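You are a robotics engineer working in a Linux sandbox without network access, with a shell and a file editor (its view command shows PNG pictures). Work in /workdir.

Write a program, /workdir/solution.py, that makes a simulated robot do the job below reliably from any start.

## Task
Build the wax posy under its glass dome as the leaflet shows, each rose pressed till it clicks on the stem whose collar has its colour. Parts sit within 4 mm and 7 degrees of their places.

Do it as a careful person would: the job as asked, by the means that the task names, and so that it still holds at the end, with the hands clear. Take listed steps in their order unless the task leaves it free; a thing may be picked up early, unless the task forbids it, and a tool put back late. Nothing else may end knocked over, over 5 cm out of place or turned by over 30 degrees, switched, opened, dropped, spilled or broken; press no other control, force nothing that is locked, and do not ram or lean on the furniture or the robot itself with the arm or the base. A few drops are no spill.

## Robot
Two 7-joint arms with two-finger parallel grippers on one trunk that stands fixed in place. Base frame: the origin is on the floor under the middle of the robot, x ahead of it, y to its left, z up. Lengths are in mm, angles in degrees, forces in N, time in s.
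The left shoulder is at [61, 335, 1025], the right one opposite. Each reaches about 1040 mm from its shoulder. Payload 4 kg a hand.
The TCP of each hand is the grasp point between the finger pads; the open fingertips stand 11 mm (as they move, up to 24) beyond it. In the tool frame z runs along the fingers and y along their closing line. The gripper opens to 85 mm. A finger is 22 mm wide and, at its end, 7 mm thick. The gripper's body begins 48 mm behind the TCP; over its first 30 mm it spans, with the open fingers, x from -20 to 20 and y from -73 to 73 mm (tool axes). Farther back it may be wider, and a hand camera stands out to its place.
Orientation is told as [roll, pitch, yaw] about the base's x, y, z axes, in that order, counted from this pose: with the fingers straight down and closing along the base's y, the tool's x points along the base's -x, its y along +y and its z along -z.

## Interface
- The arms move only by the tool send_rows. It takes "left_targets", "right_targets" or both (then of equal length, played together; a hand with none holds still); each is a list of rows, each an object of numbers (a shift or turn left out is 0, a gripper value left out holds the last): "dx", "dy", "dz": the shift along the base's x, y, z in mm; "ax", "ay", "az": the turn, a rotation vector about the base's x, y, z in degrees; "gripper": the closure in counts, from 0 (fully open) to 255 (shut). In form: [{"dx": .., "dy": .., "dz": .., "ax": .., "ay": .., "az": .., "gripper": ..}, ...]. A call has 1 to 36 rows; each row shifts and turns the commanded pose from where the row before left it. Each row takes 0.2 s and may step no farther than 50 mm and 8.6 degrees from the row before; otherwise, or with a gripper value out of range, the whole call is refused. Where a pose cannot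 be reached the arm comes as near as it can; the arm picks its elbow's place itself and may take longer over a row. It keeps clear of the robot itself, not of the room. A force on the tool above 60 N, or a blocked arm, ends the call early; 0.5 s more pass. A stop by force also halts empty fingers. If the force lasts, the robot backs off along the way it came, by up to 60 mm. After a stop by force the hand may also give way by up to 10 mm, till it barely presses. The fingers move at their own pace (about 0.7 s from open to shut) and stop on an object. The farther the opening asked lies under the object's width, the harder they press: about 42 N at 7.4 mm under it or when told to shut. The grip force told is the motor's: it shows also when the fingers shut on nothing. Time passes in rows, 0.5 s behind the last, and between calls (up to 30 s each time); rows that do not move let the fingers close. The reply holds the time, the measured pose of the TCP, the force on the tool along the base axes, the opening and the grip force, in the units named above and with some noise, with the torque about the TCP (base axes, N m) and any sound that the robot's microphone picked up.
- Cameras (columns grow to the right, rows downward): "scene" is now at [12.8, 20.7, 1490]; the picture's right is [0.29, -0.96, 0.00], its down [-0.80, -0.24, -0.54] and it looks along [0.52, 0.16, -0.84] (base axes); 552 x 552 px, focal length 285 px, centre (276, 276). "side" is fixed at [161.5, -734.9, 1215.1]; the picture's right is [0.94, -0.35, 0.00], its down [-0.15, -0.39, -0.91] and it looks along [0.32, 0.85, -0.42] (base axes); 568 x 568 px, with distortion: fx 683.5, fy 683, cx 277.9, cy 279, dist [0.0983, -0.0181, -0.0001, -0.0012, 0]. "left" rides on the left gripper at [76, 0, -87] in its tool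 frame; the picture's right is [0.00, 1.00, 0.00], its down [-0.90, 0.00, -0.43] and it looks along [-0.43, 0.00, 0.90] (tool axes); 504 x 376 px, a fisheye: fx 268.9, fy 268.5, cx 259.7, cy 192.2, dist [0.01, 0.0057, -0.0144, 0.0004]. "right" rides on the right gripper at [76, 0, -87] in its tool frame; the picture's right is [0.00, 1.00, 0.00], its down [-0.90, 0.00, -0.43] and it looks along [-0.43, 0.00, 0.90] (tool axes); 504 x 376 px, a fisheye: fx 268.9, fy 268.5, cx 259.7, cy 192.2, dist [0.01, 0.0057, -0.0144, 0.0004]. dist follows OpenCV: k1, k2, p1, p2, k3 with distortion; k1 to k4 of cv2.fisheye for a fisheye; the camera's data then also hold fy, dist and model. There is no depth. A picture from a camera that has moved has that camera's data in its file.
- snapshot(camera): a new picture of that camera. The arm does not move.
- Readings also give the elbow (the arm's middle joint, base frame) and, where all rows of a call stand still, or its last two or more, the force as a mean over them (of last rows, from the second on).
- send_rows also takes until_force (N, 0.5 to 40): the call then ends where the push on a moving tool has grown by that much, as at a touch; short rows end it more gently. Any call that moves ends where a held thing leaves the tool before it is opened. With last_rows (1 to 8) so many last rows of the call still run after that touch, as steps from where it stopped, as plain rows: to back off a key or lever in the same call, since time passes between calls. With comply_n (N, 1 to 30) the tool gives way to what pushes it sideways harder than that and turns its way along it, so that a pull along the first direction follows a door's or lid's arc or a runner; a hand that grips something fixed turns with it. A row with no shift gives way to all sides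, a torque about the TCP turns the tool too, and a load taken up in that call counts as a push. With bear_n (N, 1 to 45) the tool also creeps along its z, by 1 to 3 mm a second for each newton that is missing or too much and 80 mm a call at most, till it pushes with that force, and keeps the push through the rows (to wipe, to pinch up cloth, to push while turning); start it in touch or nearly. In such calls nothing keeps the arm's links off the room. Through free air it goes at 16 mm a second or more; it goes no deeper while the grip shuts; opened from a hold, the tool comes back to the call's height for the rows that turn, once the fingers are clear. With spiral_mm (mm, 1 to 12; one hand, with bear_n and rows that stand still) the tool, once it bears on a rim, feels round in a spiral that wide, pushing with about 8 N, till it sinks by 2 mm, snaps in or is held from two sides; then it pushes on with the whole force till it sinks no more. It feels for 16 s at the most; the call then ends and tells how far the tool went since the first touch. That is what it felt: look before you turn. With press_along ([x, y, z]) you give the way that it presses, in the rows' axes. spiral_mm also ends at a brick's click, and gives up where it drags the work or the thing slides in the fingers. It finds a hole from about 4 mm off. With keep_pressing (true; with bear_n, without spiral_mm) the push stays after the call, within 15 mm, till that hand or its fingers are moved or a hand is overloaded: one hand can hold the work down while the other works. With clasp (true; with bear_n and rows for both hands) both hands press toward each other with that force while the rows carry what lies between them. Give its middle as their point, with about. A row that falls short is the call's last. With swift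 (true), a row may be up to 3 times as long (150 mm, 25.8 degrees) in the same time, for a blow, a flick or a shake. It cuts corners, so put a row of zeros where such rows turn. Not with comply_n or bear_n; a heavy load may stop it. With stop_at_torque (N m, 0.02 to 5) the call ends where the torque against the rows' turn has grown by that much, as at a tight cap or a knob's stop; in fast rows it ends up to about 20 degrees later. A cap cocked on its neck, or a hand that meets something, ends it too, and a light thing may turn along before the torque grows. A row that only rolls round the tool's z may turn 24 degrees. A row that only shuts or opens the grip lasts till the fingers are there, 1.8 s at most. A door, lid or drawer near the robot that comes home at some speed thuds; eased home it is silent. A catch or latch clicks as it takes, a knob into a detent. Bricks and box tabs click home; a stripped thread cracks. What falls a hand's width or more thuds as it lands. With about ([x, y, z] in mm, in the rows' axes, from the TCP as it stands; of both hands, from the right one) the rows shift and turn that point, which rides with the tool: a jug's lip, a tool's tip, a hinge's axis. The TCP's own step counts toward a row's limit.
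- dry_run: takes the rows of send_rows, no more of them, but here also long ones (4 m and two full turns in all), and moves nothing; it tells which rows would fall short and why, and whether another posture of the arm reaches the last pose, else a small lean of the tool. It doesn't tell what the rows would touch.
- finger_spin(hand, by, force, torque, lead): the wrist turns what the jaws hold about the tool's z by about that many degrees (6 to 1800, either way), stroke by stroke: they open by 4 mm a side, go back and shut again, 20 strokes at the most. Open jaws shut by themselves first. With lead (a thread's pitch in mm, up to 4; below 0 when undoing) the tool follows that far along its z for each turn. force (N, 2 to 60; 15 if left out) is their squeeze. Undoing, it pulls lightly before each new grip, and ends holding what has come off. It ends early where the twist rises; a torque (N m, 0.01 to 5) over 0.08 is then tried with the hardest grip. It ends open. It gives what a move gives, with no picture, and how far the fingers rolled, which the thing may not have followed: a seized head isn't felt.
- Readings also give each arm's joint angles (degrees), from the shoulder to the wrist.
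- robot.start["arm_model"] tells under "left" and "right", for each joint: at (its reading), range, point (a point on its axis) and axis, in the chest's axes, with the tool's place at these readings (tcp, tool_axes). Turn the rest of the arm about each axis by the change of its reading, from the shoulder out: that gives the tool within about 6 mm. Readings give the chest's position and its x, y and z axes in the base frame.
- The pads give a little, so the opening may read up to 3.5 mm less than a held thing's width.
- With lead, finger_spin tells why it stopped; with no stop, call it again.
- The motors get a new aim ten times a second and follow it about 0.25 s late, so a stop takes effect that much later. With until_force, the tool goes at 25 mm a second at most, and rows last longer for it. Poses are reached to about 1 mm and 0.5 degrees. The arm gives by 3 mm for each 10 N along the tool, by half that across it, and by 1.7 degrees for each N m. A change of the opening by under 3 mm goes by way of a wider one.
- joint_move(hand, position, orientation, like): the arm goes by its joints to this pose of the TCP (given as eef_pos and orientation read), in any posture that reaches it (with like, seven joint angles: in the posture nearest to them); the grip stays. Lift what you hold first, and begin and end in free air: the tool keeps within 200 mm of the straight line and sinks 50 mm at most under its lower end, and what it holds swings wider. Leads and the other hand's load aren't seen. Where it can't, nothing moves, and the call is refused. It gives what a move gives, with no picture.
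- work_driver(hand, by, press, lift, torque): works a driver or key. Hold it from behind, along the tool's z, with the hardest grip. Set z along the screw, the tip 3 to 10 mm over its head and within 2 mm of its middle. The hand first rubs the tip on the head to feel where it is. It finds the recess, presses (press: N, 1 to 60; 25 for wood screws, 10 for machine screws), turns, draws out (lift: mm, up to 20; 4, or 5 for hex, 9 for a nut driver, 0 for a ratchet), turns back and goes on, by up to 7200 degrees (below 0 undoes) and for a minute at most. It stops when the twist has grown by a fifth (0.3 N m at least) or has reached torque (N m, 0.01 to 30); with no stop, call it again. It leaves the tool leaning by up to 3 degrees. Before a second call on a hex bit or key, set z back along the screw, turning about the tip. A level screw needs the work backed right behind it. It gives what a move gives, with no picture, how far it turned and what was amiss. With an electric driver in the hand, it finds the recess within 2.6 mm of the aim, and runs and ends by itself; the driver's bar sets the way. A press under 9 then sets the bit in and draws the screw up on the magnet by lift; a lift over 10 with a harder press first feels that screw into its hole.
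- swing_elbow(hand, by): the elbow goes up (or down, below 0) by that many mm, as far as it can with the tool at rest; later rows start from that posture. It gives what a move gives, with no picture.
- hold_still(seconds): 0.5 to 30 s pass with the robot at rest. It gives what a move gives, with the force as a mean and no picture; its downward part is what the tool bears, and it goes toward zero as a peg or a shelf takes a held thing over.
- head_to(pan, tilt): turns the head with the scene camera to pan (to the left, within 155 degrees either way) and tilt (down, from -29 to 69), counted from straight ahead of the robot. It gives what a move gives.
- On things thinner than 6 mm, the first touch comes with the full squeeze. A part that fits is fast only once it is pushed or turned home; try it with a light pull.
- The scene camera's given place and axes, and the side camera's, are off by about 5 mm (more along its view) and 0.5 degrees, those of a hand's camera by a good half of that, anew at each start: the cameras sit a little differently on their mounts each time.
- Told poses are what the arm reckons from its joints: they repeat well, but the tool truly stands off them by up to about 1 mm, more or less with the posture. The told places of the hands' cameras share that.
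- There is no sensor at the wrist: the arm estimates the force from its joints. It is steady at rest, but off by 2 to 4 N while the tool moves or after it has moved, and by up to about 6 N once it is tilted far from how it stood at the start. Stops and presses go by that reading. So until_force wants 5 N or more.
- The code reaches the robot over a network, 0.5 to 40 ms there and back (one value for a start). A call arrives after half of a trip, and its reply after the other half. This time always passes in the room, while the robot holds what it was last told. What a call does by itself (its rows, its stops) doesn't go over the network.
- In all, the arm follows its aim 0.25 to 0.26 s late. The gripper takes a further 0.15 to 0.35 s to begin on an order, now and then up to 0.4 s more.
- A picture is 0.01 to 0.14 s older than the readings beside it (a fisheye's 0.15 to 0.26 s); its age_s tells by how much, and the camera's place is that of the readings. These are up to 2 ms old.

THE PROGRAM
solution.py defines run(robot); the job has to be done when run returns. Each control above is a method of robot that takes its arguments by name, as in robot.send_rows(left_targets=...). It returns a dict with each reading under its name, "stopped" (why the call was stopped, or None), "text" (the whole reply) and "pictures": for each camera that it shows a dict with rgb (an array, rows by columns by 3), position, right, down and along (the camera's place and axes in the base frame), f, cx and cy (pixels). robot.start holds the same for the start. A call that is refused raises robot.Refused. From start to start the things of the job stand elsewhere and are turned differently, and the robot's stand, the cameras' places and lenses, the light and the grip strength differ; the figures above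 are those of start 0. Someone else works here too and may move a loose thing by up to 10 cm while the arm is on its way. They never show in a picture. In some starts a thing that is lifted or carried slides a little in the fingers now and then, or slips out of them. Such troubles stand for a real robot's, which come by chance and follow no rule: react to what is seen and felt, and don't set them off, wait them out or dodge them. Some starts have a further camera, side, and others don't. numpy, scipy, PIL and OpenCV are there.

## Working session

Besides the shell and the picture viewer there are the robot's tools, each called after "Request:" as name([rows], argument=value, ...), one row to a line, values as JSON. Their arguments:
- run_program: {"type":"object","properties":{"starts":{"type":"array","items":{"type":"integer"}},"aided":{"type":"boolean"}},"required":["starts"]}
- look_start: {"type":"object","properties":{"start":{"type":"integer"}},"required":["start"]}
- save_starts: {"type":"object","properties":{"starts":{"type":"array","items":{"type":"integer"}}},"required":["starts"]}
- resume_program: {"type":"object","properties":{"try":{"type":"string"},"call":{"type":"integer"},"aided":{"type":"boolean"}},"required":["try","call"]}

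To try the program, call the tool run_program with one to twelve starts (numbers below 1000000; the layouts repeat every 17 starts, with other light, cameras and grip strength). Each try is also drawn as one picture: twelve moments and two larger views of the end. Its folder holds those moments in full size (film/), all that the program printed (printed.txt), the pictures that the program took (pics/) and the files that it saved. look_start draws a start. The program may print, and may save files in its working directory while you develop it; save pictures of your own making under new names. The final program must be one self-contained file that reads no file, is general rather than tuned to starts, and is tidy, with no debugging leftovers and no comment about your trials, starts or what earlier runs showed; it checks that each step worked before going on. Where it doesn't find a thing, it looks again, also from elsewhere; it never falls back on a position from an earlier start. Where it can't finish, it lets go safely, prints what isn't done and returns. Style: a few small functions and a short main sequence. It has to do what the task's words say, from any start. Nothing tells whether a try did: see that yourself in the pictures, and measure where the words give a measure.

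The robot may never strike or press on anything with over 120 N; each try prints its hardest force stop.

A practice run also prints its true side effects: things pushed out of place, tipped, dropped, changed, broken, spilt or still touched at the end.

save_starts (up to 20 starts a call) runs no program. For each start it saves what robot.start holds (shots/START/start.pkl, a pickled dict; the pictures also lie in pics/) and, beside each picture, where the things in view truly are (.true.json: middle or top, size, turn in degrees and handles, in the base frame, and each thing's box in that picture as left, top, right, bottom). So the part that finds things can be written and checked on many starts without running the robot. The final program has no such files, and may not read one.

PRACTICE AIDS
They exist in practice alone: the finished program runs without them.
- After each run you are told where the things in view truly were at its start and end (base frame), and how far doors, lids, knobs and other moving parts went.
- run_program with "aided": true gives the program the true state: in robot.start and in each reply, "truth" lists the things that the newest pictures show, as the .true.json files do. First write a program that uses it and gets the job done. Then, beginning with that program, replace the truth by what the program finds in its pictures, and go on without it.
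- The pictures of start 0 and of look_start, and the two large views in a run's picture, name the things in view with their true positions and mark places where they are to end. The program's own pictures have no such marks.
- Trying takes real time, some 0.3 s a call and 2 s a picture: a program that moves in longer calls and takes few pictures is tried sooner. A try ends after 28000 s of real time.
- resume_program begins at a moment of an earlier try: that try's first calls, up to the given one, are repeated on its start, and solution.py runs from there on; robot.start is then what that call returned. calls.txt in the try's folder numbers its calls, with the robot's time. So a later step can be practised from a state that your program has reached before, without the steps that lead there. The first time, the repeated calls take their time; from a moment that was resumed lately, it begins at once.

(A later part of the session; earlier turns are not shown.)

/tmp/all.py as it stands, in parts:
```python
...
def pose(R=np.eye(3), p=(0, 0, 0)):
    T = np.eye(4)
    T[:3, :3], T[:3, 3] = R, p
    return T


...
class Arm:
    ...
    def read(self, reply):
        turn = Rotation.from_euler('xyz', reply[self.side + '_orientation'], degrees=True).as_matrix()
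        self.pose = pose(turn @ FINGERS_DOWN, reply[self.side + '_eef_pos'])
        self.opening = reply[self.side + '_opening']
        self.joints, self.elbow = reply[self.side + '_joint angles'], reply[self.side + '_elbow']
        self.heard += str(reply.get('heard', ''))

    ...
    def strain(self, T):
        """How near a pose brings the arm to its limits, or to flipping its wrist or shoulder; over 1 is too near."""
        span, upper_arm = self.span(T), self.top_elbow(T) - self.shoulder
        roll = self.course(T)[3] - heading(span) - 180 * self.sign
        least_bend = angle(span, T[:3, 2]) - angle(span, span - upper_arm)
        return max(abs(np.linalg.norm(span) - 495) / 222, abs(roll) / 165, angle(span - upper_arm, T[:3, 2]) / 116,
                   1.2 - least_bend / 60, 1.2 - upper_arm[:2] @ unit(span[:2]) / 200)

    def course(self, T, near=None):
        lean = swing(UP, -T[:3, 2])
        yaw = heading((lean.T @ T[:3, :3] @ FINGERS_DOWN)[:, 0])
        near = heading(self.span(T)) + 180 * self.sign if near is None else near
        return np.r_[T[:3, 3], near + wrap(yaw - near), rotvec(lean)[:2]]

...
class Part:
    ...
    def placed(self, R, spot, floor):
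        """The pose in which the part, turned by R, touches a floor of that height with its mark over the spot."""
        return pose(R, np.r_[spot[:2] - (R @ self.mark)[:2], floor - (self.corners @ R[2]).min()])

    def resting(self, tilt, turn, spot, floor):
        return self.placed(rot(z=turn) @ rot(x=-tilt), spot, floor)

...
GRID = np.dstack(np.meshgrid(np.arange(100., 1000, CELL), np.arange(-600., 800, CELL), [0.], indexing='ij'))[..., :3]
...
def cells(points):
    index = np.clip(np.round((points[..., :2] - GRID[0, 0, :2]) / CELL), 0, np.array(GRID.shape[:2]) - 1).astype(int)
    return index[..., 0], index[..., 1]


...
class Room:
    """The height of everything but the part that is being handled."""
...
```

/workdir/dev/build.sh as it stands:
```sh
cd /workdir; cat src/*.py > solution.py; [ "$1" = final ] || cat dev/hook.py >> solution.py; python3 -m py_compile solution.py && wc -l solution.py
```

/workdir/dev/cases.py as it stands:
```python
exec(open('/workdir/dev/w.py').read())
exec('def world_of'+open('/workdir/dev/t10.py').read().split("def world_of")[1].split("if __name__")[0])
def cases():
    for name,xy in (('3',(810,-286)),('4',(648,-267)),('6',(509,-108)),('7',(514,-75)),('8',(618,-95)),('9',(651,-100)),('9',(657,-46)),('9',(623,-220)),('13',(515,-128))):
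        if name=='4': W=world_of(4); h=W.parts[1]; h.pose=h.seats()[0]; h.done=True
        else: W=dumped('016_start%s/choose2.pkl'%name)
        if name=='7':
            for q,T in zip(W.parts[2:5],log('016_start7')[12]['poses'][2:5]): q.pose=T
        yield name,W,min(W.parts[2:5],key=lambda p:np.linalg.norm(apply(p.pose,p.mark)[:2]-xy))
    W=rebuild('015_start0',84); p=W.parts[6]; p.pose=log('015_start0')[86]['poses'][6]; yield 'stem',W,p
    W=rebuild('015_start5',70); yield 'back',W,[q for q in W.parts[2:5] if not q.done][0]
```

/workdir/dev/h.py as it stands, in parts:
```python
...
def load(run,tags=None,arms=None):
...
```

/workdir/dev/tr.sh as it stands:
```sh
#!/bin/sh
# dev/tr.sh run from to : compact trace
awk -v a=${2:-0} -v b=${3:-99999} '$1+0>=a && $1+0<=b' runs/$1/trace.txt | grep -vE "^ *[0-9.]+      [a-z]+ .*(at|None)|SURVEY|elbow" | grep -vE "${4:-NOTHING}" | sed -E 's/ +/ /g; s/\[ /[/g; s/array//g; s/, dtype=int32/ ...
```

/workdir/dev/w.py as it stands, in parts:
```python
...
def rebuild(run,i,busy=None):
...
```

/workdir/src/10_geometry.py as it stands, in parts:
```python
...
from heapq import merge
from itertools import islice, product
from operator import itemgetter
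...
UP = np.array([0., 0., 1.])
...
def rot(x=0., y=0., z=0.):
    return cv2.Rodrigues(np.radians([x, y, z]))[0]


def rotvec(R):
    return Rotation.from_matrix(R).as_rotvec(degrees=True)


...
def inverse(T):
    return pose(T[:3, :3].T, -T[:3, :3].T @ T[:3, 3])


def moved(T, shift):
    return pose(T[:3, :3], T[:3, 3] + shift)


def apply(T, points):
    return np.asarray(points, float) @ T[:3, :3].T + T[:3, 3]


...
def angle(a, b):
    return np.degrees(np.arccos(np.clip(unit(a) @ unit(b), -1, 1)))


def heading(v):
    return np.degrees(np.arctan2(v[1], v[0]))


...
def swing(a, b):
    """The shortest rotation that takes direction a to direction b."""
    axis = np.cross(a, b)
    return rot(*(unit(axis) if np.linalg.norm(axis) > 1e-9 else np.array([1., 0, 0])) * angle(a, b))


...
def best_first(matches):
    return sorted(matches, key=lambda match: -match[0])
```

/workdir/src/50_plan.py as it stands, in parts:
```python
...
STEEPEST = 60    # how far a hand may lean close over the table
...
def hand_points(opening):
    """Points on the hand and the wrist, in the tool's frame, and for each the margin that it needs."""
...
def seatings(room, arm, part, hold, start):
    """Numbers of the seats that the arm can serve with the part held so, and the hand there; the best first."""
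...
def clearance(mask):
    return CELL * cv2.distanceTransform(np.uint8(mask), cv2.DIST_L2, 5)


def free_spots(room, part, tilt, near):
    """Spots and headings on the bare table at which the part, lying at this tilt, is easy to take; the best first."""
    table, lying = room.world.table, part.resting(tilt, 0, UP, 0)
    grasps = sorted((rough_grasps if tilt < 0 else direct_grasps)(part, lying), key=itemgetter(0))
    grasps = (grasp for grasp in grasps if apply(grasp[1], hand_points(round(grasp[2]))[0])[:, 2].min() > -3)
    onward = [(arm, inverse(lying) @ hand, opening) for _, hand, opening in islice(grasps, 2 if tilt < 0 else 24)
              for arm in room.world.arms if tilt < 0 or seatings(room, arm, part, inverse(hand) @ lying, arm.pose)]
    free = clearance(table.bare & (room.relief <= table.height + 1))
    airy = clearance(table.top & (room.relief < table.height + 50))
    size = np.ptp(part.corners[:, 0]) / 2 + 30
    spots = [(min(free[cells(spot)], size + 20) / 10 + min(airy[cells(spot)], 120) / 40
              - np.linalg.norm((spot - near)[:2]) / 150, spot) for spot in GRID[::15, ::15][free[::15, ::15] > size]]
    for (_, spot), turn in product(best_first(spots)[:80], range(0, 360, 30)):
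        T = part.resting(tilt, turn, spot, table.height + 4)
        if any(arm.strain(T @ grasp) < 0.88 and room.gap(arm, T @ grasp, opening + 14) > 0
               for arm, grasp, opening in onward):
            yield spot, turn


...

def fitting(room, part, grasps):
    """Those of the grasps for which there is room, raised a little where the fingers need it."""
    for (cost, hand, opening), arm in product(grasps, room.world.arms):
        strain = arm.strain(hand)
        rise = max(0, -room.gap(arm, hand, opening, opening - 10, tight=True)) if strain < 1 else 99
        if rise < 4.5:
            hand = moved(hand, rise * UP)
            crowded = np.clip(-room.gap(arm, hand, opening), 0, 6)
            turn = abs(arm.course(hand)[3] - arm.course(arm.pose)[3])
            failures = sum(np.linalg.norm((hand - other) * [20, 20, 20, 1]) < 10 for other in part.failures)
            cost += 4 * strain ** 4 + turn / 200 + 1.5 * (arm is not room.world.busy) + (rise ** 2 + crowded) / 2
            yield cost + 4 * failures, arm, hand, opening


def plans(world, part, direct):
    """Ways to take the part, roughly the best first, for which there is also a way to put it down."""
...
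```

```bash
cd /workdir && python3 - <<'E'
s=open('src/50_plan.py').read()
a=s.index('def free_spots'); b=s.index('def fitting')
new='''def free_spots(room, part, near):
    """Spots on the bare table with room for the part and a hand; the best first."""
    table = room.world.table
    free = clearance(table.bare & (room.relief <= table.height + 1))
    airy = clearance(table.top & (room.relief < table.height + 50))
    size = np.ptp(part.corners[:, 0]) / 2 + 30
    spots = [(min(free[cells(spot)], size + 20) / 10 + min(airy[cells(spot)], 120) / 40
              - np.linalg.norm((spot - near)[:2]) / 150, spot) for spot in GRID[::15, ::15][free[::15, ::15] > size]]
    return product([spot for _, spot in best_first(spots)[:80]], range(0, 360, 30))


def handy_spots(room, part, tilt, near):
    """Those spots and headings at which the part, lying at this tilt, is easy to take again."""
    lying = part.resting(tilt, 0, UP, 0)
    grasps = sorted((rough_grasps if tilt < 0 else direct_grasps)(part, lying), key=itemgetter(0))
    grasps = (grasp for grasp in grasps if apply(grasp[1], hand_points(round(grasp[2]))[0])[:, 2].min() > -1)
    onward = [(arm, inverse(lying) @ hand, opening) for _, hand, opening in islice(grasps, 1 if tilt < 0 else 24)
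              for arm in room.world.arms if tilt < 0 or seatings(room, arm, part, inverse(hand) @ lying, arm.pose)]
    for spot, turn in free_spots(room, part, near):
        T = part.resting(tilt, turn, spot, room.world.table.height + 4)
        if any(arm.strain(T @ grasp) < 0.88 and room.gap(arm, T @ grasp, opening + 14) > 0
               for arm, grasp, opening in onward):
            yield spot, turn


def lay_downs(room, arm, part, hold, opening, near):
    """Hands that lay the part on such a spot. One that lay on its back is stood on end, so that it topples over."""
    options = [(angle(lying[2, :3] @ hold[:3, :3].T, -UP), tilt, lying) for tilt, lying in part.lyings]
    upright = [(lean, tilt, lying) for lean, tilt, lying in options if tilt >= 0 and lean < STEEPEST + 70]
    lean, tilt, lying = min(upright or options, key=itemgetter(0))
    back = -(lying @ inverse(hold))[:3, 2]
    held = rot(*rotvec(swing(back, UP)) * (1 - STEEPEST / max(STEEPEST, lean))) @ lying[:3, :3]
    if tilt not in room.spots:
        room.spots[tilt] = list(islice(handy_spots(room, part, tilt, near), 150))
    for spot, turn in chain(room.spots[tilt], free_spots(room, part, near) if lean > STEEPEST + 30 else []):
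        hand = part.placed(rot(z=turn) @ held, spot, room.world.table.height + 1) @ inverse(hold)
        gap = room.gap(arm, hand, opening, opening + 14, tight=True) if arm.strain(hand) < 0.92 else -99
        if gap > -12:
            yield moved(hand, max(0, -gap) * UP)


'''
s=s[:a]+new+s[b:]
open('src/50_plan.py','w').write(s)
s=open('src/10_geometry.py').read().replace('from itertools import islice','from itertools import chain, islice'); open('src/10_geometry.py','w').write(s)
E
cat > /tmp/a.py <<'E'
exec(open('/workdir/dev/cases.py').read())
def chainplan(W,p,n=4):
    for k in range(n):
        t0=time.time(); got=None
        for direct in (True,False):
            got=next(plans(W,p,direct),None)
            if got: break
        if not got: print('  none'); return
        pl,way=got; hold=inverse(pl.hand)@p.pose; T=way[-1]@hold
        print('  ',pl.arm.side,'direct' if direct else 'rough','%.1f'%pl.cost,pl.arm.course(pl.hand).round(),'->',pl.arm.course(way[-1]).round(),'tilt %.0f y.z %.2f'%(angle(T[:3,2],UP),T[2,1]),'low %.1f'%(apply(T,p.corners)[:,2].min()-W.table.height),'%.1fs'%(time.time()-t0))
        if direct: return
        W.busy=pl.arm; pl.arm.pose=moved(way[-1],70*UP)
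        tilt=87 if 'stem' in p.name else 73 if T[2,1]<0 else -115
        x=T[:3,0]; p.pose=p.resting(tilt,heading(x),apply(T,p.mark),W.table.height)
W=rebuild('015_start5',70); p=[q for q in W.parts[2:5] if not q.done][0]
T0=p.pose; a0=[a.pose for a in W.arms]
for xy,turn in (((300,130),29),((450,200),120),((450,200),270),((380,-100),200),((560,250),0)):
    for a,T in zip(W.arms,a0): a.pose=T
    p.pose=p.resting(-115,turn,np.array([*xy,0.]),W.table.height); print(xy,turn); chainplan(W,p)
E
python3 /tmp/a.py
```

```text
(300, 130) 29
   right rough 20.1 [284. 158. 767. -60. -39. -23.] -> [355. 154. 787. -61.  52.  29.] tilt 140 y.z -0.64 low 1.0 9.1s
   right rough 0.2 [340. 181. 768. -60.   0.   0.] -> [339. 180. 769. -29.   0.   0.] tilt 73 y.z -0.96 low 1.0 8.5s
   right direct 2.2 [ 328.  187.  764. -210.  -23.  -39.] -> [ 425.  102.  814. -181.    0.   28.] tilt 0 y.z -0.00 low 22.9 0.1s
(450, 200) 120
   left rough 25.6 [447. 201. 766.  75.  14.  -4.] -> [583. 452. 767. 315. -11. -11.] tilt 115 y.z 0.91 low 1.0 4.4s
   left rough 18.7 [580. 482. 767. 270. -45.   0.] -> [580. 510. 787.  90. -60.  -0.] tilt 140 y.z -0.64 low 1.0 7.3s
   left direct 1.8 [580. 466. 764. 270.  45.  -0.] -> [425. 102. 814. 179.   0.  28.] tilt 0 y.z -0.00 low 22.9 0.1s
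(450, 200) 270
   left rough 25.5 [456. 194. 765.  75.  29.  -8.] -> [342. 428. 766. 195.  -8.  29.] tilt 115 y.z 0.91 low 1.0 8.5s
   left rough 17.6 [322. 451. 763. 120. -52. -30.] -> [370. 467. 788. 210. -30.  52.] tilt 125 y.z -0.82 low 7.2 7.8s
   right direct 4.0 [ 328.  443.  764. -150.   23.  -39.] -> [ 425.  102.  814. -181.    0.   28.] tilt 0 y.z -0.00 low 22.9 0.0s
(380, -100) 200
  none
(560, 250) 0
  none
```

```bash
cd /workdir && sh dev/build.sh && cat >> /tmp/a.py <<'E'
E
python3 - <<'E'
exec(open('/workdir/dev/cases.py').read())
W=rebuild('015_start5',70)
for q in W.parts: print(q.name, q.pose[:3,3].round() if q.pose is not None else None)
R=Room(W).relief
for xy in ((380,-100),(560,250)):
    i,j=cells(np.array([*xy,0.])); print(xy,R[i-15:i+15,j-15:j+15].max())
E
```

```text
1465 solution.py
base [450. 100. 741.]
holder [450. 101. 758.]
leaf [466. 128. 765.]
leaf [466.  73. 764.]
leaf [294. 151. 756.]
yellow stem [470. -16. 751.]
red stem [470. -96. 751.]
pink stem [470. -56. 751.]
white stem [ 470. -136.  751.]
yellow rose [ 382. -187.  741.]
red rose [ 286. -204.  741.]
pink rose [378. -86. 751.]
white rose [309.  29. 741.]
dome [463. 315. 741.]
(380, -100) 785.0
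(560, 250) 762.0755
```

Request:
run_program(starts=[3,4,7,8], aided=true)

```text
start 3: the program ran to its end; ended at 322 s after 271 calls; force stops 0; side effects: none; picture: runs/017_start3/film.png
truly, at the start (base frame, mm): green stem holder middle [446.0, 239.0, 756.0], turned 47.0 degrees; short stem middle [614.0, -61.0, 771.0], turned -90.0 degrees; medium stem middle [614.0, -141.0, 777.0], turned -90.0 degrees; long stem middle [614.0, -101.0, 784.0], turned -90.0 degrees; tall stem middle [615.0, -181.0, 798.0], turned -90.0 degrees; wax leaf middle [470.0, 35.0, 743.0], turned 117.0 degrees; wax leaf middle [478.0, 141.0, 743.0], turned -11.0 degrees; wax leaf middle [809.0, -286.0, 740.0], turned -174.0 degrees; glass dome middle [629.0, 332.0, 831.0], turned -141.0 degrees; yellow wax rose middle [464.0, -110.0, 767.0], turned 133.0 degrees; red wax rose middle [535.0, -249.0, 757.0], turned -126.0 degrees; pink wax rose middle [601.0, -262.0, 757.0], turned 174.0 degrees; white wax rose middle [679.0, -256.0, 757.0], turned -69.0 degrees; rose rest middle [518.0, -132.0, 749.0], turned -92.0 degrees; stem rest middle [614.0, -121.0, 752.0], turned -90.0 degrees; leaf rest middle [675.0, -135.0, 751.0], turned -90.0 degrees
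truly, at the end (base frame, mm): green stem holder middle [600.0, 50.0, 774.0], turned 30.0 degrees; short stem middle [614.0, -61.0, 771.0], turned -90.0 degrees; medium stem middle [614.0, -141.0, 777.0], turned -90.0 degrees; long stem middle [614.0, -101.0, 784.0], turned -90.0 degrees; tall stem middle [615.0, -181.0, 798.0], turned -90.0 degrees; wax leaf middle [620.0, 84.0, 787.0], turned -31.0 degrees; wax leaf middle [620.0, 15.0, 787.0], turned -150.0 degrees; wax leaf middle [484.0, 492.0, 743.0], turned 178.0 degrees; glass dome middle [608.0, 244.0, 831.0], turned -134.0 degrees; yellow wax rose middle [464.0, -110.0, 767.0], turned 133.0 degrees; red wax rose middle [535.0, -249.0, 757.0], turned -126.0 degrees; pink wax rose middle [601.0, -262.0, 757.0], turned 174.0 degrees; white wax rose middle [679.0, -256.0, 757.0], turned -69.0 degrees; red collar middle [480.0, 570.0, 747.0], turned -76.0 degrees; black centring cap middle [575.0, 545.0, 748.0], turned -99.0 degrees; brass wick pin middle [670.0, 567.0, 807.0], turned -90.0 degrees
Starting over, as the right arm fell short.
Starting over, as the right arm was stopped: stopped in row 2 (right hand): the arm was blocked (hand on the other arm); the commanded pose is now the measured one.
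Starting over, as the right arm was stopped: stopped in row 2 (right hand): the arm was blocked (hand on the other arm); the commanded pose is now the measured one.
Starting over, as the right arm was stopped: stopped in row 1 (right hand): the arm was blocked (hand on the other arm); the commanded pose is now the measured one.
Starting over, as the right arm fell short.
ABORTED
t=322

start 4: the program ran to its end; ended at 1138 s after 1054 calls; force stops 0; side effects: none; picture: runs/017_start4/film.png
truly, at the start (base frame, mm): green stem holder middle [372.0, 193.0, 756.0], turned -99.0 degrees; short stem middle [464.0, -64.0, 771.0], turned -97.0 degrees; medium stem middle [454.0, -143.0, 777.0], turned -97.0 degrees; long stem middle [459.0, -104.0, 784.0], turned -97.0 degrees; tall stem middle [449.0, -183.0, 798.0], turned -97.0 degrees; wax leaf middle [486.0, -256.0, 743.0], turned 74.0 degrees; wax leaf middle [648.0, -267.0, 743.0], turned -118.0 degrees; wax leaf middle [392.0, -212.0, 743.0], turned 7.0 degrees; glass dome middle [455.0, 348.0, 831.0], turned -127.0 degrees; yellow wax rose middle [298.0, -244.0, 757.0], turned 100.0 degrees; red wax rose middle [332.0, -27.0, 757.0], turned 130.0 degrees; pink wax rose middle [333.0, -171.0, 767.0], turned 85.0 degrees; white wax rose middle [317.0, 48.0, 757.0], turned -129.0 degrees; leaflet middle [639.0, 3.0, 888.0], turned -91.0 degrees; leaf rest middle [525.0, -135.0, 751.0], turned -90.0 degrees; stem rest middle [456.0, -124.0, 752.0], turned -97.0 degrees
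truly, at the end (base frame, mm): green stem holder middle [450.0, 49.0, 774.0], turned -92.0 degrees; short stem middle [435.0, 24.0, 785.0], turned 176.0 degrees; medium stem middle [435.0, 75.0, 792.0], turned -113.0 degrees; long stem middle [478.0, 49.0, 798.0], turned -68.0 degrees; tall stem middle [450.0, 48.0, 812.0], turned -84.0 degrees; wax leaf middle [471.0, 83.0, 787.0], turned -32.0 degrees; wax leaf middle [410.0, 51.0, 787.0], turned 88.0 degrees; wax leaf middle [469.0, 14.0, 787.0], turned -152.0 degrees; glass dome middle [451.0, 50.0, 849.0], turned -127.0 degrees; yellow wax rose middle [435.0, 24.0, 815.0], turned 130.0 degrees; red wax rose middle [434.0, 74.0, 828.0], turned -156.0 degrees; pink wax rose middle [475.0, 51.0, 841.0], turned 69.0 degrees; white wax rose middle [451.0, 47.0, 870.0], turned -100.0 degrees; brass wick pin middle [520.0, 567.0, 807.0], turned -90.0 degrees; black centring cap middle [425.0, 545.0, 748.0], turned -99.0 degrees; red collar middle [330.0, 570.0, 747.0], turned -76.0 degrees
Starting over, as the leaf is no longer held.
The posy stands under its dome.
t=1138

start 7: the program ran to its end; ended at 1078 s after 980 calls; force stops 0; side effects: none; picture: runs/017_start7/film.png
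truly, at the start (base frame, mm): green stem holder middle [343.0, 327.0, 756.0], turned 86.0 degrees; short stem middle [449.0, -34.0, 771.0], turned -90.0 degrees; medium stem middle [449.0, -114.0, 777.0], turned -90.0 degrees; long stem middle [449.0, -74.0, 784.0], turned -90.0 degrees; tall stem middle [449.0, -154.0, 798.0], turned -90.0 degrees; wax leaf middle [289.0, 96.0, 743.0], turned 116.0 degrees; wax leaf middle [514.0, -75.0, 755.0], turned 12.0 degrees; wax leaf middle [591.0, -215.0, 743.0], turned 114.0 degrees; glass dome middle [494.0, 271.0, 831.0], turned -96.0 degrees; yellow wax rose middle [270.0, -1.0, 757.0], turned -105.0 degrees; red wax rose middle [338.0, 21.0, 757.0], turned -9.0 degrees; pink wax rose middle [429.0, -220.0, 757.0], turned 0.0 degrees; white wax rose middle [312.0, -196.0, 757.0], turned -42.0 degrees; leaflet middle [634.0, 70.0, 888.0], turned -90.0 degrees; stem rest middle [449.0, -94.0, 752.0], turned -90.0 degrees; walnut base middle [450.0, 100.0, 753.0], turned -90.0 degrees
truly, at the end (base frame, mm): green stem holder middle [449.0, 100.0, 774.0], turned 30.0 degrees; short stem middle [435.0, 75.0, 785.0], turned -116.0 degrees; medium stem middle [518.0, 61.0, 744.0], turned 100.0 degrees; long stem middle [446.0, -75.0, 784.0], turned -88.0 degrees; tall stem middle [447.0, -155.0, 798.0], turned -88.0 degrees; wax leaf middle [469.0, 65.0, 787.0], turned -150.0 degrees; wax leaf middle [469.0, 134.0, 787.0], turned -30.0 degrees; wax leaf middle [409.0, 100.0, 787.0], turned 90.0 degrees; glass dome middle [494.0, 271.0, 831.0], turned -96.0 degrees; yellow wax rose middle [270.0, -1.0, 757.0], turned -105.0 degrees; red wax rose middle [338.0, 21.0, 757.0], turned -9.0 degrees; pink wax rose middle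 [429.0, -220.0, 757.0], turned 0.0 degrees; white wax rose middle [312.0, -196.0, 757.0], turned -42.0 degrees; leaf rest middle [518.0, -70.0, 751.0], turned -66.0 degrees; stem rest middle [447.0, -95.0, 752.0], turned -88.0 degrees; walnut base middle [450.0, 100.0, 753.0], turned -90.0 degrees
Starting over, as the leaf does not go in.
Starting over, as the left arm was stopped: stopped in row 10 (left hand): the held thing left the tool; the commanded pose is now the measured one.
Starting over, as there is no way to take the red stem.
Starting over, as there is no way to take the red stem.
Starting over, as there is no way to take the red stem.
ABORTED
t=1078

start 8: the program ran to its end; ended at 1566 s after 1435 calls; force stops 0; side effects: none; picture: runs/017_start8/film.png
truly, at the start (base frame, mm): green stem holder middle [361.0, 39.0, 756.0], turned -2.0 degrees; short stem middle [512.0, -86.0, 771.0], turned -88.0 degrees; medium stem middle [516.0, -166.0, 777.0], turned -88.0 degrees; long stem middle [514.0, -126.0, 784.0], turned -88.0 degrees; tall stem middle [517.0, -206.0, 798.0], turned -88.0 degrees; wax leaf middle [436.0, -56.0, 743.0], turned 92.0 degrees; wax leaf middle [450.0, -256.0, 743.0], turned 53.0 degrees; wax leaf middle [618.0, -95.0, 752.0], turned 35.0 degrees; glass dome middle [504.0, 286.0, 831.0], turned -94.0 degrees; yellow wax rose middle [409.0, -252.0, 757.0], turned 108.0 degrees; red wax rose middle [325.0, -203.0, 757.0], turned 9.0 degrees; pink wax rose middle [539.0, -274.0, 757.0], turned -163.0 degrees; white wax rose middle [337.0, -109.0, 757.0], turned 139.0 degrees; leaflet middle [686.0, 35.0, 888.0], turned -90.0 degrees; walnut base middle [500.0, 50.0, 753.0], turned -90.0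 degrees; leaf rest middle [575.0, -135.0, 751.0], turned -90.0 degrees
truly, at the end (base frame, mm): green stem holder middle [501.0, 51.0, 774.0], turned -101.0 degrees; short stem middle [481.0, 28.0, 785.0], turned -123.0 degrees; medium stem middle [492.0, 78.0, 792.0], turned 100.0 degrees; long stem middle [530.0, 47.0, 798.0], turned -105.0 degrees; tall stem middle [501.0, 52.0, 813.0], turned -126.0 degrees; wax leaf middle [527.0, 81.0, 787.0], turned -41.0 degrees; wax leaf middle [462.0, 58.0, 787.0], turned 79.0 degrees; wax leaf middle [514.0, 13.0, 787.0], turned -161.0 degrees; glass dome middle [504.0, 286.0, 831.0], turned -94.0 degrees; yellow wax rose middle [496.0, 35.0, 798.0], turned 43.0 degrees; red wax rose middle [325.0, -203.0, 757.0], turned 9.0 degrees; pink wax rose middle [539.0, -274.0, 757.0], turned -163.0 degrees; white wax rose middle [337.0, -109.0, 757.0], turned 139.0 degrees; red collar middle [380.0, 570.0, 747.0], turned -76.0 degrees; black centring cap middle [475.0, 545.0, 748.0], turned -99.0 degrees; brass wick pin middle [570.0, 567.0, 807.0], turned -90.0 degrees
Starting over, as the yellow stem is not where it was.
Starting over, as the yellow rose is no longer held.
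Starting over, as the yellow rose is no longer held.
Starting over, as the yellow rose is not found.
Starting over, as the yellow rose is not found.
ABORTED
t=1566
```

```bash
cd /workdir; W=260 dev/tr.sh 017_start3 150 400 "still True|refresh|slid False| hold "
```

```text
 155.9 look 19 look_from<inspect [435. 96.1 851. -0.1 -0.1 -0.1] j [34 48 -26 75 22 61 115]
 160.1 look 20 look_from<inspect [376. 30.8 850.6 -0.1 0.2 0.5] j [30 39 -28 95 21 51 112]
 164.3 look 21 look_from<inspect [434.9 -33.5 850.5 -0. -0.2 -0.2] j [21 38 -27 95 21 51 122]
 164.3 INSPECT leaf score 0.93 at [471.2 34.4 743.2] tilt 73 yaw 116 ERR [1.2 -0.6 0.2] tt 73 yaw 117.0 cpu 1
 169.9 PLAN 2 leaf left direct cost 4.3 [451.8 24.9 762.7 206.1 19.8 -40.4] open 36 lean 28 cpu 0.2
 182.8 look 22 take [452.6 24.9 832.4 206. 19.8 -40.3] j [76 45 18 107 52 42 -133]
 185.7 look 23 take [449.9 26.4 798.3 207.1 20.6 -39.9] j [76 49 19 106 53 39 -137]
 187.8 touch left 1.9
 189.3 take True opening 22.8 F [-0.7, 0.2, 7.7]
 199.9 look 24 aim<put [613.8 71.3 906.6 60.2 24.2 -14. ] j [29 52 -20 60 44 81 64]
 202.1 look 25 aim<put [612.2 71.6 860.6 59.9 23.8 -14.2] j [29 54 -20 64 45 75 60]
 210.3 feel left 0.3 of 11 xy [0.6 0.1] F [0.1, 0.8, 2.6]
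 213.5 look 26 put [612.5 71.8 855.6 60. 23.7 -13.7] j [28 55 -21 64 45 75 60]
 213.5 PLAN 3 leaf left direct cost 4.2 [481.8 163. 762.7 78.7 -44.1 8.8] open 36 lean 28 cpu 0.1
 224.0 look 27 take [481.6 162.9 833.1 78.9 -44.3 8.6] j [-13 46 -11 102 -44 55 139]
 226.9 look 28 take [482.3 163. 796.9 78.9 -43.8 8.7] j [-12 50 -10 102 -45 52 142]
 230.0 take True opening 22.8 F [0.7, 1.9, 7.3]
 244.2 look 29 aim<put [612.3 30.9 905.8 299.7 -24.2 -13.4] j [42 41 38 88 -60 51 -98]
 246.8 look 30 aim<put [611.3 30. 860.9 301. -24.4 -14.5] j [40 43 34 92 -66 45 -92]
 253.6 feel left 0.4 of 11 xy [0.2 -0.7] F [0.5, 0.5, 2.7]
 257.0 look 31 put [611.5 30.9 855.6 300.5 -24.6 -14.5] j [40 44 33 92 -66 45 -90]
 269.4 PLAN 4 leaf right ROUGH cost 8.6 [802.8 -304.3 762.4 -120. 39. -22.5] open 41 lean 38 cpu 4.5
 279.0 look 32 take [802.8 -303.2 831.5 -119.9 38.9 -22.5] j [-19 65 -13 54 -39 54 97]
 281.9 look 33 take [802.9 -307.5 797. -115. 40.9 -18.9] j [-19 71 -13 47 -37 60 100]
 283.8 touch left 2.3
 285.4 take True opening 24.9 F [-3.1, 0.6, 4.0]
 305.9 feel left 5.6 of 11 xy [0.2 0.1] F [-2.5, 1.1, 2.1]
 308.3 laid down [483.4 471.9 839.5 -120.3 39. -22.3]
 309.8 MISHAP the right arm fell short go<travel<use (([484.1, 471.8, 984.1, -120.1, 38.6, -22.5]), ([69, 63, 29, 29, -30, 45, 6]))
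 312.6 reply {'stopped': 'stopped in row 2 (right hand): the arm was blocked (hand on the other arm); the commanded pose is now the measured one', 'stopped in row 2 (right hand)': 'the arm was blocked (hand on the other arm); the commanded pose is now the meas
 312.6 MISHAP the right arm was stopped: stopped in row 2 (right hand): the arm was blocked (hand on the other arm); the commanded pose is now the measured one send<rise<let_go (([484.7, 475.1, 985.3, -119.3, 37.7, -21.9]), ([67, 65, 28, 23, -28, 49, 4]))
 315.1 reply {'stopped': 'stopped in row 2 (right hand): the arm was blocked (hand on the other arm); the commanded pose is now the measured one', 'stopped in row 2 (right hand)': 'the arm was blocked (hand on the other arm); the commanded pose is now the meas
 315.1 MISHAP the right arm was stopped: stopped in row 2 (right hand): the arm was blocked (hand on the other arm); the commanded pose is now the measured one send<rise<let_go (([486.2, 477.1, 986.3, -119. , 36. , -21.3]), ([65, 70, 28, 10, -27, 58, 0]))
 317.3 reply {'right hand out of reach, approached as far as the arm can': 'row 2 (row 2: joint 4 at its end (1 is at the shoulder); short by 21.0 mm and 0.0 degrees)'}
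 319.1 reply {'stopped': 'stopped in row 1 (right hand): the arm was blocked (hand on the other arm); the commanded pose is now the measured one', 'stopped in row 1 (right hand)': 'the arm was blocked (hand on the other arm); the commanded pose is now the meas
 319.1 MISHAP the right arm was stopped: stopped in row 1 (right hand): the arm was blocked (hand on the other arm); the commanded pose is now the measured one send<go<travel (([481.8, 472.2, 987. , -118.6, 34.5, -20.3]), ([63, 72, 30, 2, -28, 64, -1]))
 321.0 reply {'right hand out of reach, approached as far as the arm can': 'row 1 (row 1: joint 4 at its end (1 is at the shoulder); short by 10.0 mm and 0.0 degrees)'}
 322.2 MISHAP the right arm fell short go<travel<use (([478.1, 467.5, 986.4, -118.4, 33.7, -19.5]), ([63, 72, 30, 2, -28, 66, 0]))
```

View /workdir/runs/017_start3/film.png

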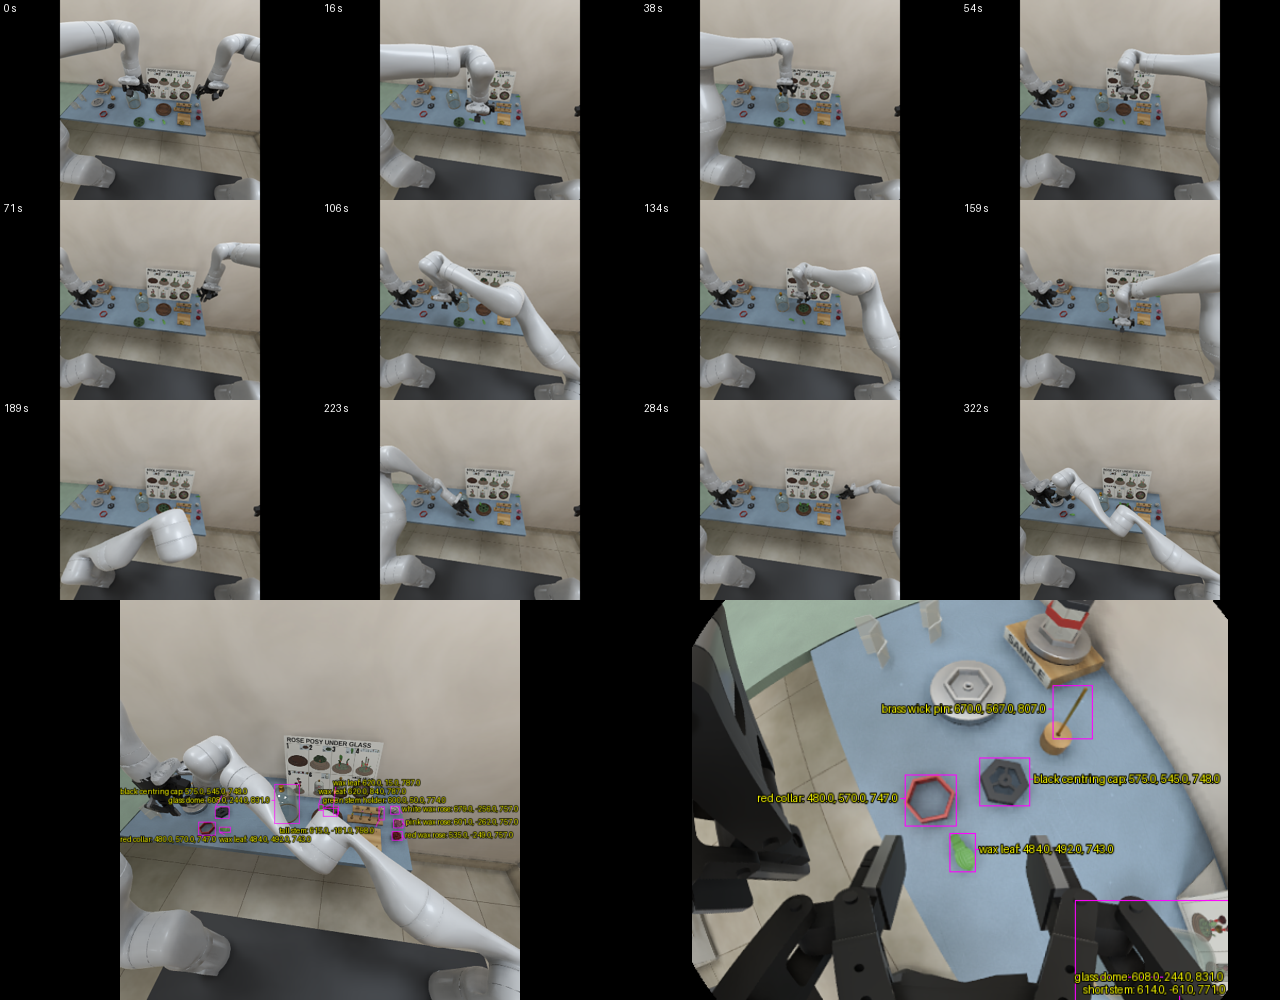

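```bash
cd /workdir && python3 - <<'E'
import pickle,numpy as np
L=pickle.load(open('runs/017_start3/log.pkl','rb'))
last=None
for i,l in enumerate(L):
    d=[t['centre'] for t in l['truth'] if t['name']=='glass dome']
    print(i,l['t'],l['cam'],l['tag'][:20],l['pose'][:3,3].round(),d)
E
W=200 dev/tr.sh 017_start3 60 150 "still True|refresh|slid False| hold "; grep -A14 SURVEY runs/017_start3/trace.txt | cut -c1-150 | head -15
```

```text
0 18.7 left look_from<find_base< [ 351.   50. 1050.] [[629.0, 332.0, 831.0]]
1 24.9 left look_from<sweep<surv [532. 376. 998.] [[608.0, 244.0, 831.0]]
2 29.7 left look_from<sweep<surv [551. 327. 998.] [[608.0, 244.0, 831.0]]
3 36.0 left look_from<sweep<surv [552. 207. 998.] [[608.0, 244.0, 831.0]]
4 40.6 left look_from<sweep<surv [531. 157. 998.] [[608.0, 244.0, 831.0]]
5 51.8 right look_from<sweep<surv [532.  76. 998.] [[608.0, 244.0, 831.0]]
6 56.5 right look_from<sweep<surv [551.  28. 998.] [[608.0, 244.0, 831.0]]
7 61.1 right look_from<sweep<surv [552. -72. 997.] [[608.0, 244.0, 831.0]]
8 67.7 right look_from<sweep<surv [ 531. -123.  998.] [[608.0, 244.0, 831.0]]
9 72.2 right look_from<sweep<surv [ 531. -222.  998.] [[608.0, 244.0, 831.0]]
10 77.2 right look_from<sweep<surv [ 552. -272.  997.] [[608.0, 244.0, 831.0]]
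11 109.4 right take<install_one<ins [441. 240. 856.] [[608.0, 244.0, 831.0]]
12 112.4 right take<install_one<ins [444. 239. 819.] [[608.0, 244.0, 831.0]]
13 121.8 right aim<put<install_one [598.  52. 863.] [[608.0, 244.0, 831.0]]
14 124.3 right aim<put<install_one [599.  50. 838.] [[608.0, 244.0, 831.0]]
15 132.9 right put<install_one<inst [600.  51. 842.] [[608.0, 244.0, 831.0]]
16 139.0 right look_from<inspect<in [ 740. -230.  877.] [[608.0, 244.0, 831.0]]
17 143.2 right look_from<inspect<in [ 720. -296.  852.] [[608.0, 244.0, 831.0]]
18 148.7 right look_from<inspect<in [ 740. -360.  851.] [[608.0, 244.0, 831.0]]
19 155.9 right look_from<inspect<in [435.  96. 851.] [[608.0, 244.0, 831.0]]
20 160.1 right look_from<inspect<in [376.  31. 851.] [[608.0, 244.0, 831.0]]
21 164.3 right look_from<inspect<in [435. -34. 850.] [[608.0, 244.0, 831.0]]
22 182.8 left take<install_one<ins [453.  25. 832.] [[608.0, 244.0, 831.0]]
23 185.7 left take<install_one<ins [450.  26. 798.] [[608.0, 244.0, 831.0]]
24 199.9 left aim<put<install_one [614.  71. 907.] [[608.0, 244.0, 831.0]]
25 202.1 left aim<put<install_one [612.  72. 861.] [[608.0, 244.0, 831.0]]
26 213.5 left put<install_one<inst [612.  72. 856.] [[608.0, 244.0, 831.0]]
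27 224.0 left take<install_one<ins [482. 163. 833.] [[608.0, 244.0, 831.0]]
28 226.9 left take<install_one<ins [482. 163. 797.] [[608.0, 244.0, 831.0]]
29 244.2 left aim<put<install_one [612.  31. 906.] [[608.0, 244.0, 831.0]]
30 246.8 left aim<put<install_one [611.  30. 861.] [[608.0, 244.0, 831.0]]
31 257.0 left put<install_one<inst [612.  31. 856.] [[608.0, 244.0, 831.0]]
32 279.0 right take<install_one<ins [ 803. -303.  832.] [[608.0, 244.0, 831.0]]
33 281.9 right take<install_one<ins [ 803. -308.  797.] [[608.0, 244.0, 831.0]]
 77.2 PLAN 1 holder right direct cost 2.5 [441.7 240. 784.9 1.7 0.4 -12. ] open 29 lean 12 cpu 0.3
 109.4 look 11 take [441.4 240.3 855.8 1.5 0.5 -12. ] j [53 58 -19 51 28 68 108]
 111.5 touch left 1.6
 112.4 look 12 take [444.3 238.8 819.3 2.1 0.1 -12.1] j [53 60 -18 52 29 65 107]
 115.5 take True opening 15.6 F [0.0, 1.6, 0.1]
 121.8 look 13 aim<put [597.7 52.2 863. -15.2 -3. -11.6] j [32 53 -17 60 26 63 111]
 124.3 look 14 aim<put [599.1 50.2 838.1 -14.7 -3.4 -11.2] j [32 55 -17 61 27 61 111]
 129.9 feel left -0.3 of 9 xy [0.6 0.2] F [-0.7, 0.3, 2.2]
 132.9 look 15 put [599.8 51.3 842.4 -14.6 -3.3 -11.2] j [32 54 -17 60 27 62 111]
 139.0 look 16 look_from<inspect [739.8 -230.1 877.4 -16.8 0. 0.1] j [3 64 -21 31 19 85 148]
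 143.2 look 17 look_from<inspect [720.1 -296. 852.2 -21.5 -0.1 0.2] j [-4 60 -21 46 19 76 146]
 148.7 look 18 look_from<inspect [740. -360.3 851.4 -27.2 0.3 -0. ] j [-8 63 -20 38 18 79 148]
 148.7 INSPECT leaf score 0.86 at [810. -288.9 743.2] tilt 73 yaw 180 ERR [1. -2.9 3.2] tt 79 yaw -174.0 cpu 1
  77.2 SURVEY table 739.9 mounts [array([ 2. , -1.4, -4.2,  0.1, -0.1,  0.2]), array([-2.6,  1.5, -0.6, -0. , -0.1,  0. ])] cpu 25
  77.2      holder 0.91  at [445.5 240.1 755.9] tilt 0 yaw 17 ERR [-0.5  1.1 -0.1] true tilt 0 yaw 47.0
  77.2      leaf 0.91  at [477.6 141.8 743.2] tilt 73 yaw -11 ERR [-0.4  0.8  0.2] true tilt 73 yaw -11.0
  77.2      leaf 0.83 ODD at [ 810.4 -286.8  741.5] tilt 75 yaw 177 ERR [ 1.4 -0.8  1.5] true tilt 79 yaw -174.0
  77.2      leaf 0.81 ODD at [471.9  34.4 740. ] tilt 71 yaw 118 ERR [ 1.9 -0.6 -3. ] true tilt 73 yaw 117.0
  77.2      yellow stem 0.57  at [614.6 -61.3 770.9] tilt 0 ERR [ 0.6 -0.3 -0.1] true tilt 0 yaw -90.0
  77.2      red stem 0.58  at [ 617.1 -141.5  777.4] tilt 0 ERR [ 3.1 -0.5  0.4] true tilt 0 yaw -90.0
  77.2      pink stem 0.63  at [ 615.9 -101.1  783.9] tilt 0 ERR [ 1.9 -0.1 -0.1] true tilt 0 yaw -90.0
  77.2      white stem 0.64  at [ 617.  -181.6  798.4] tilt 0 ERR [ 2.  -0.6  0.4] true tilt 0 yaw -90.0
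  77.2      yellow rose 0.96  at [ 466.5 -110.6  766.6] tilt 0 ERR [ 2.5 -0.6 -0.4] true tilt 0 yaw 133.0
  77.2      red rose 0.98  at [ 536.5 -250.   756.6] tilt 0 ERR [ 1.5 -1.  -0.4] true tilt 0 yaw -126.0
  77.2      pink rose 0.98  at [ 603.3 -262.9  756.6] tilt 0 ERR [ 2.3 -0.9 -0.4] true tilt 0 yaw 174.0
  77.2      white rose 0.84  at [ 681.5 -256.4  756.6] tilt 0 ERR [ 2.5 -0.4 -0.4] true tilt 0 yaw -69.0
  77.2      dome 0.92  at [607.8 244.7 831.6] tilt 0 ERR [-0.2  0.7  0.6] true tilt 0 yaw -134.0
  77.2 PLAN 1 holder right direct cost 2.5 [441.7 240.  784.9   1.7   0.4 -12. ] open 29 lean 12 cpu 0.3
```

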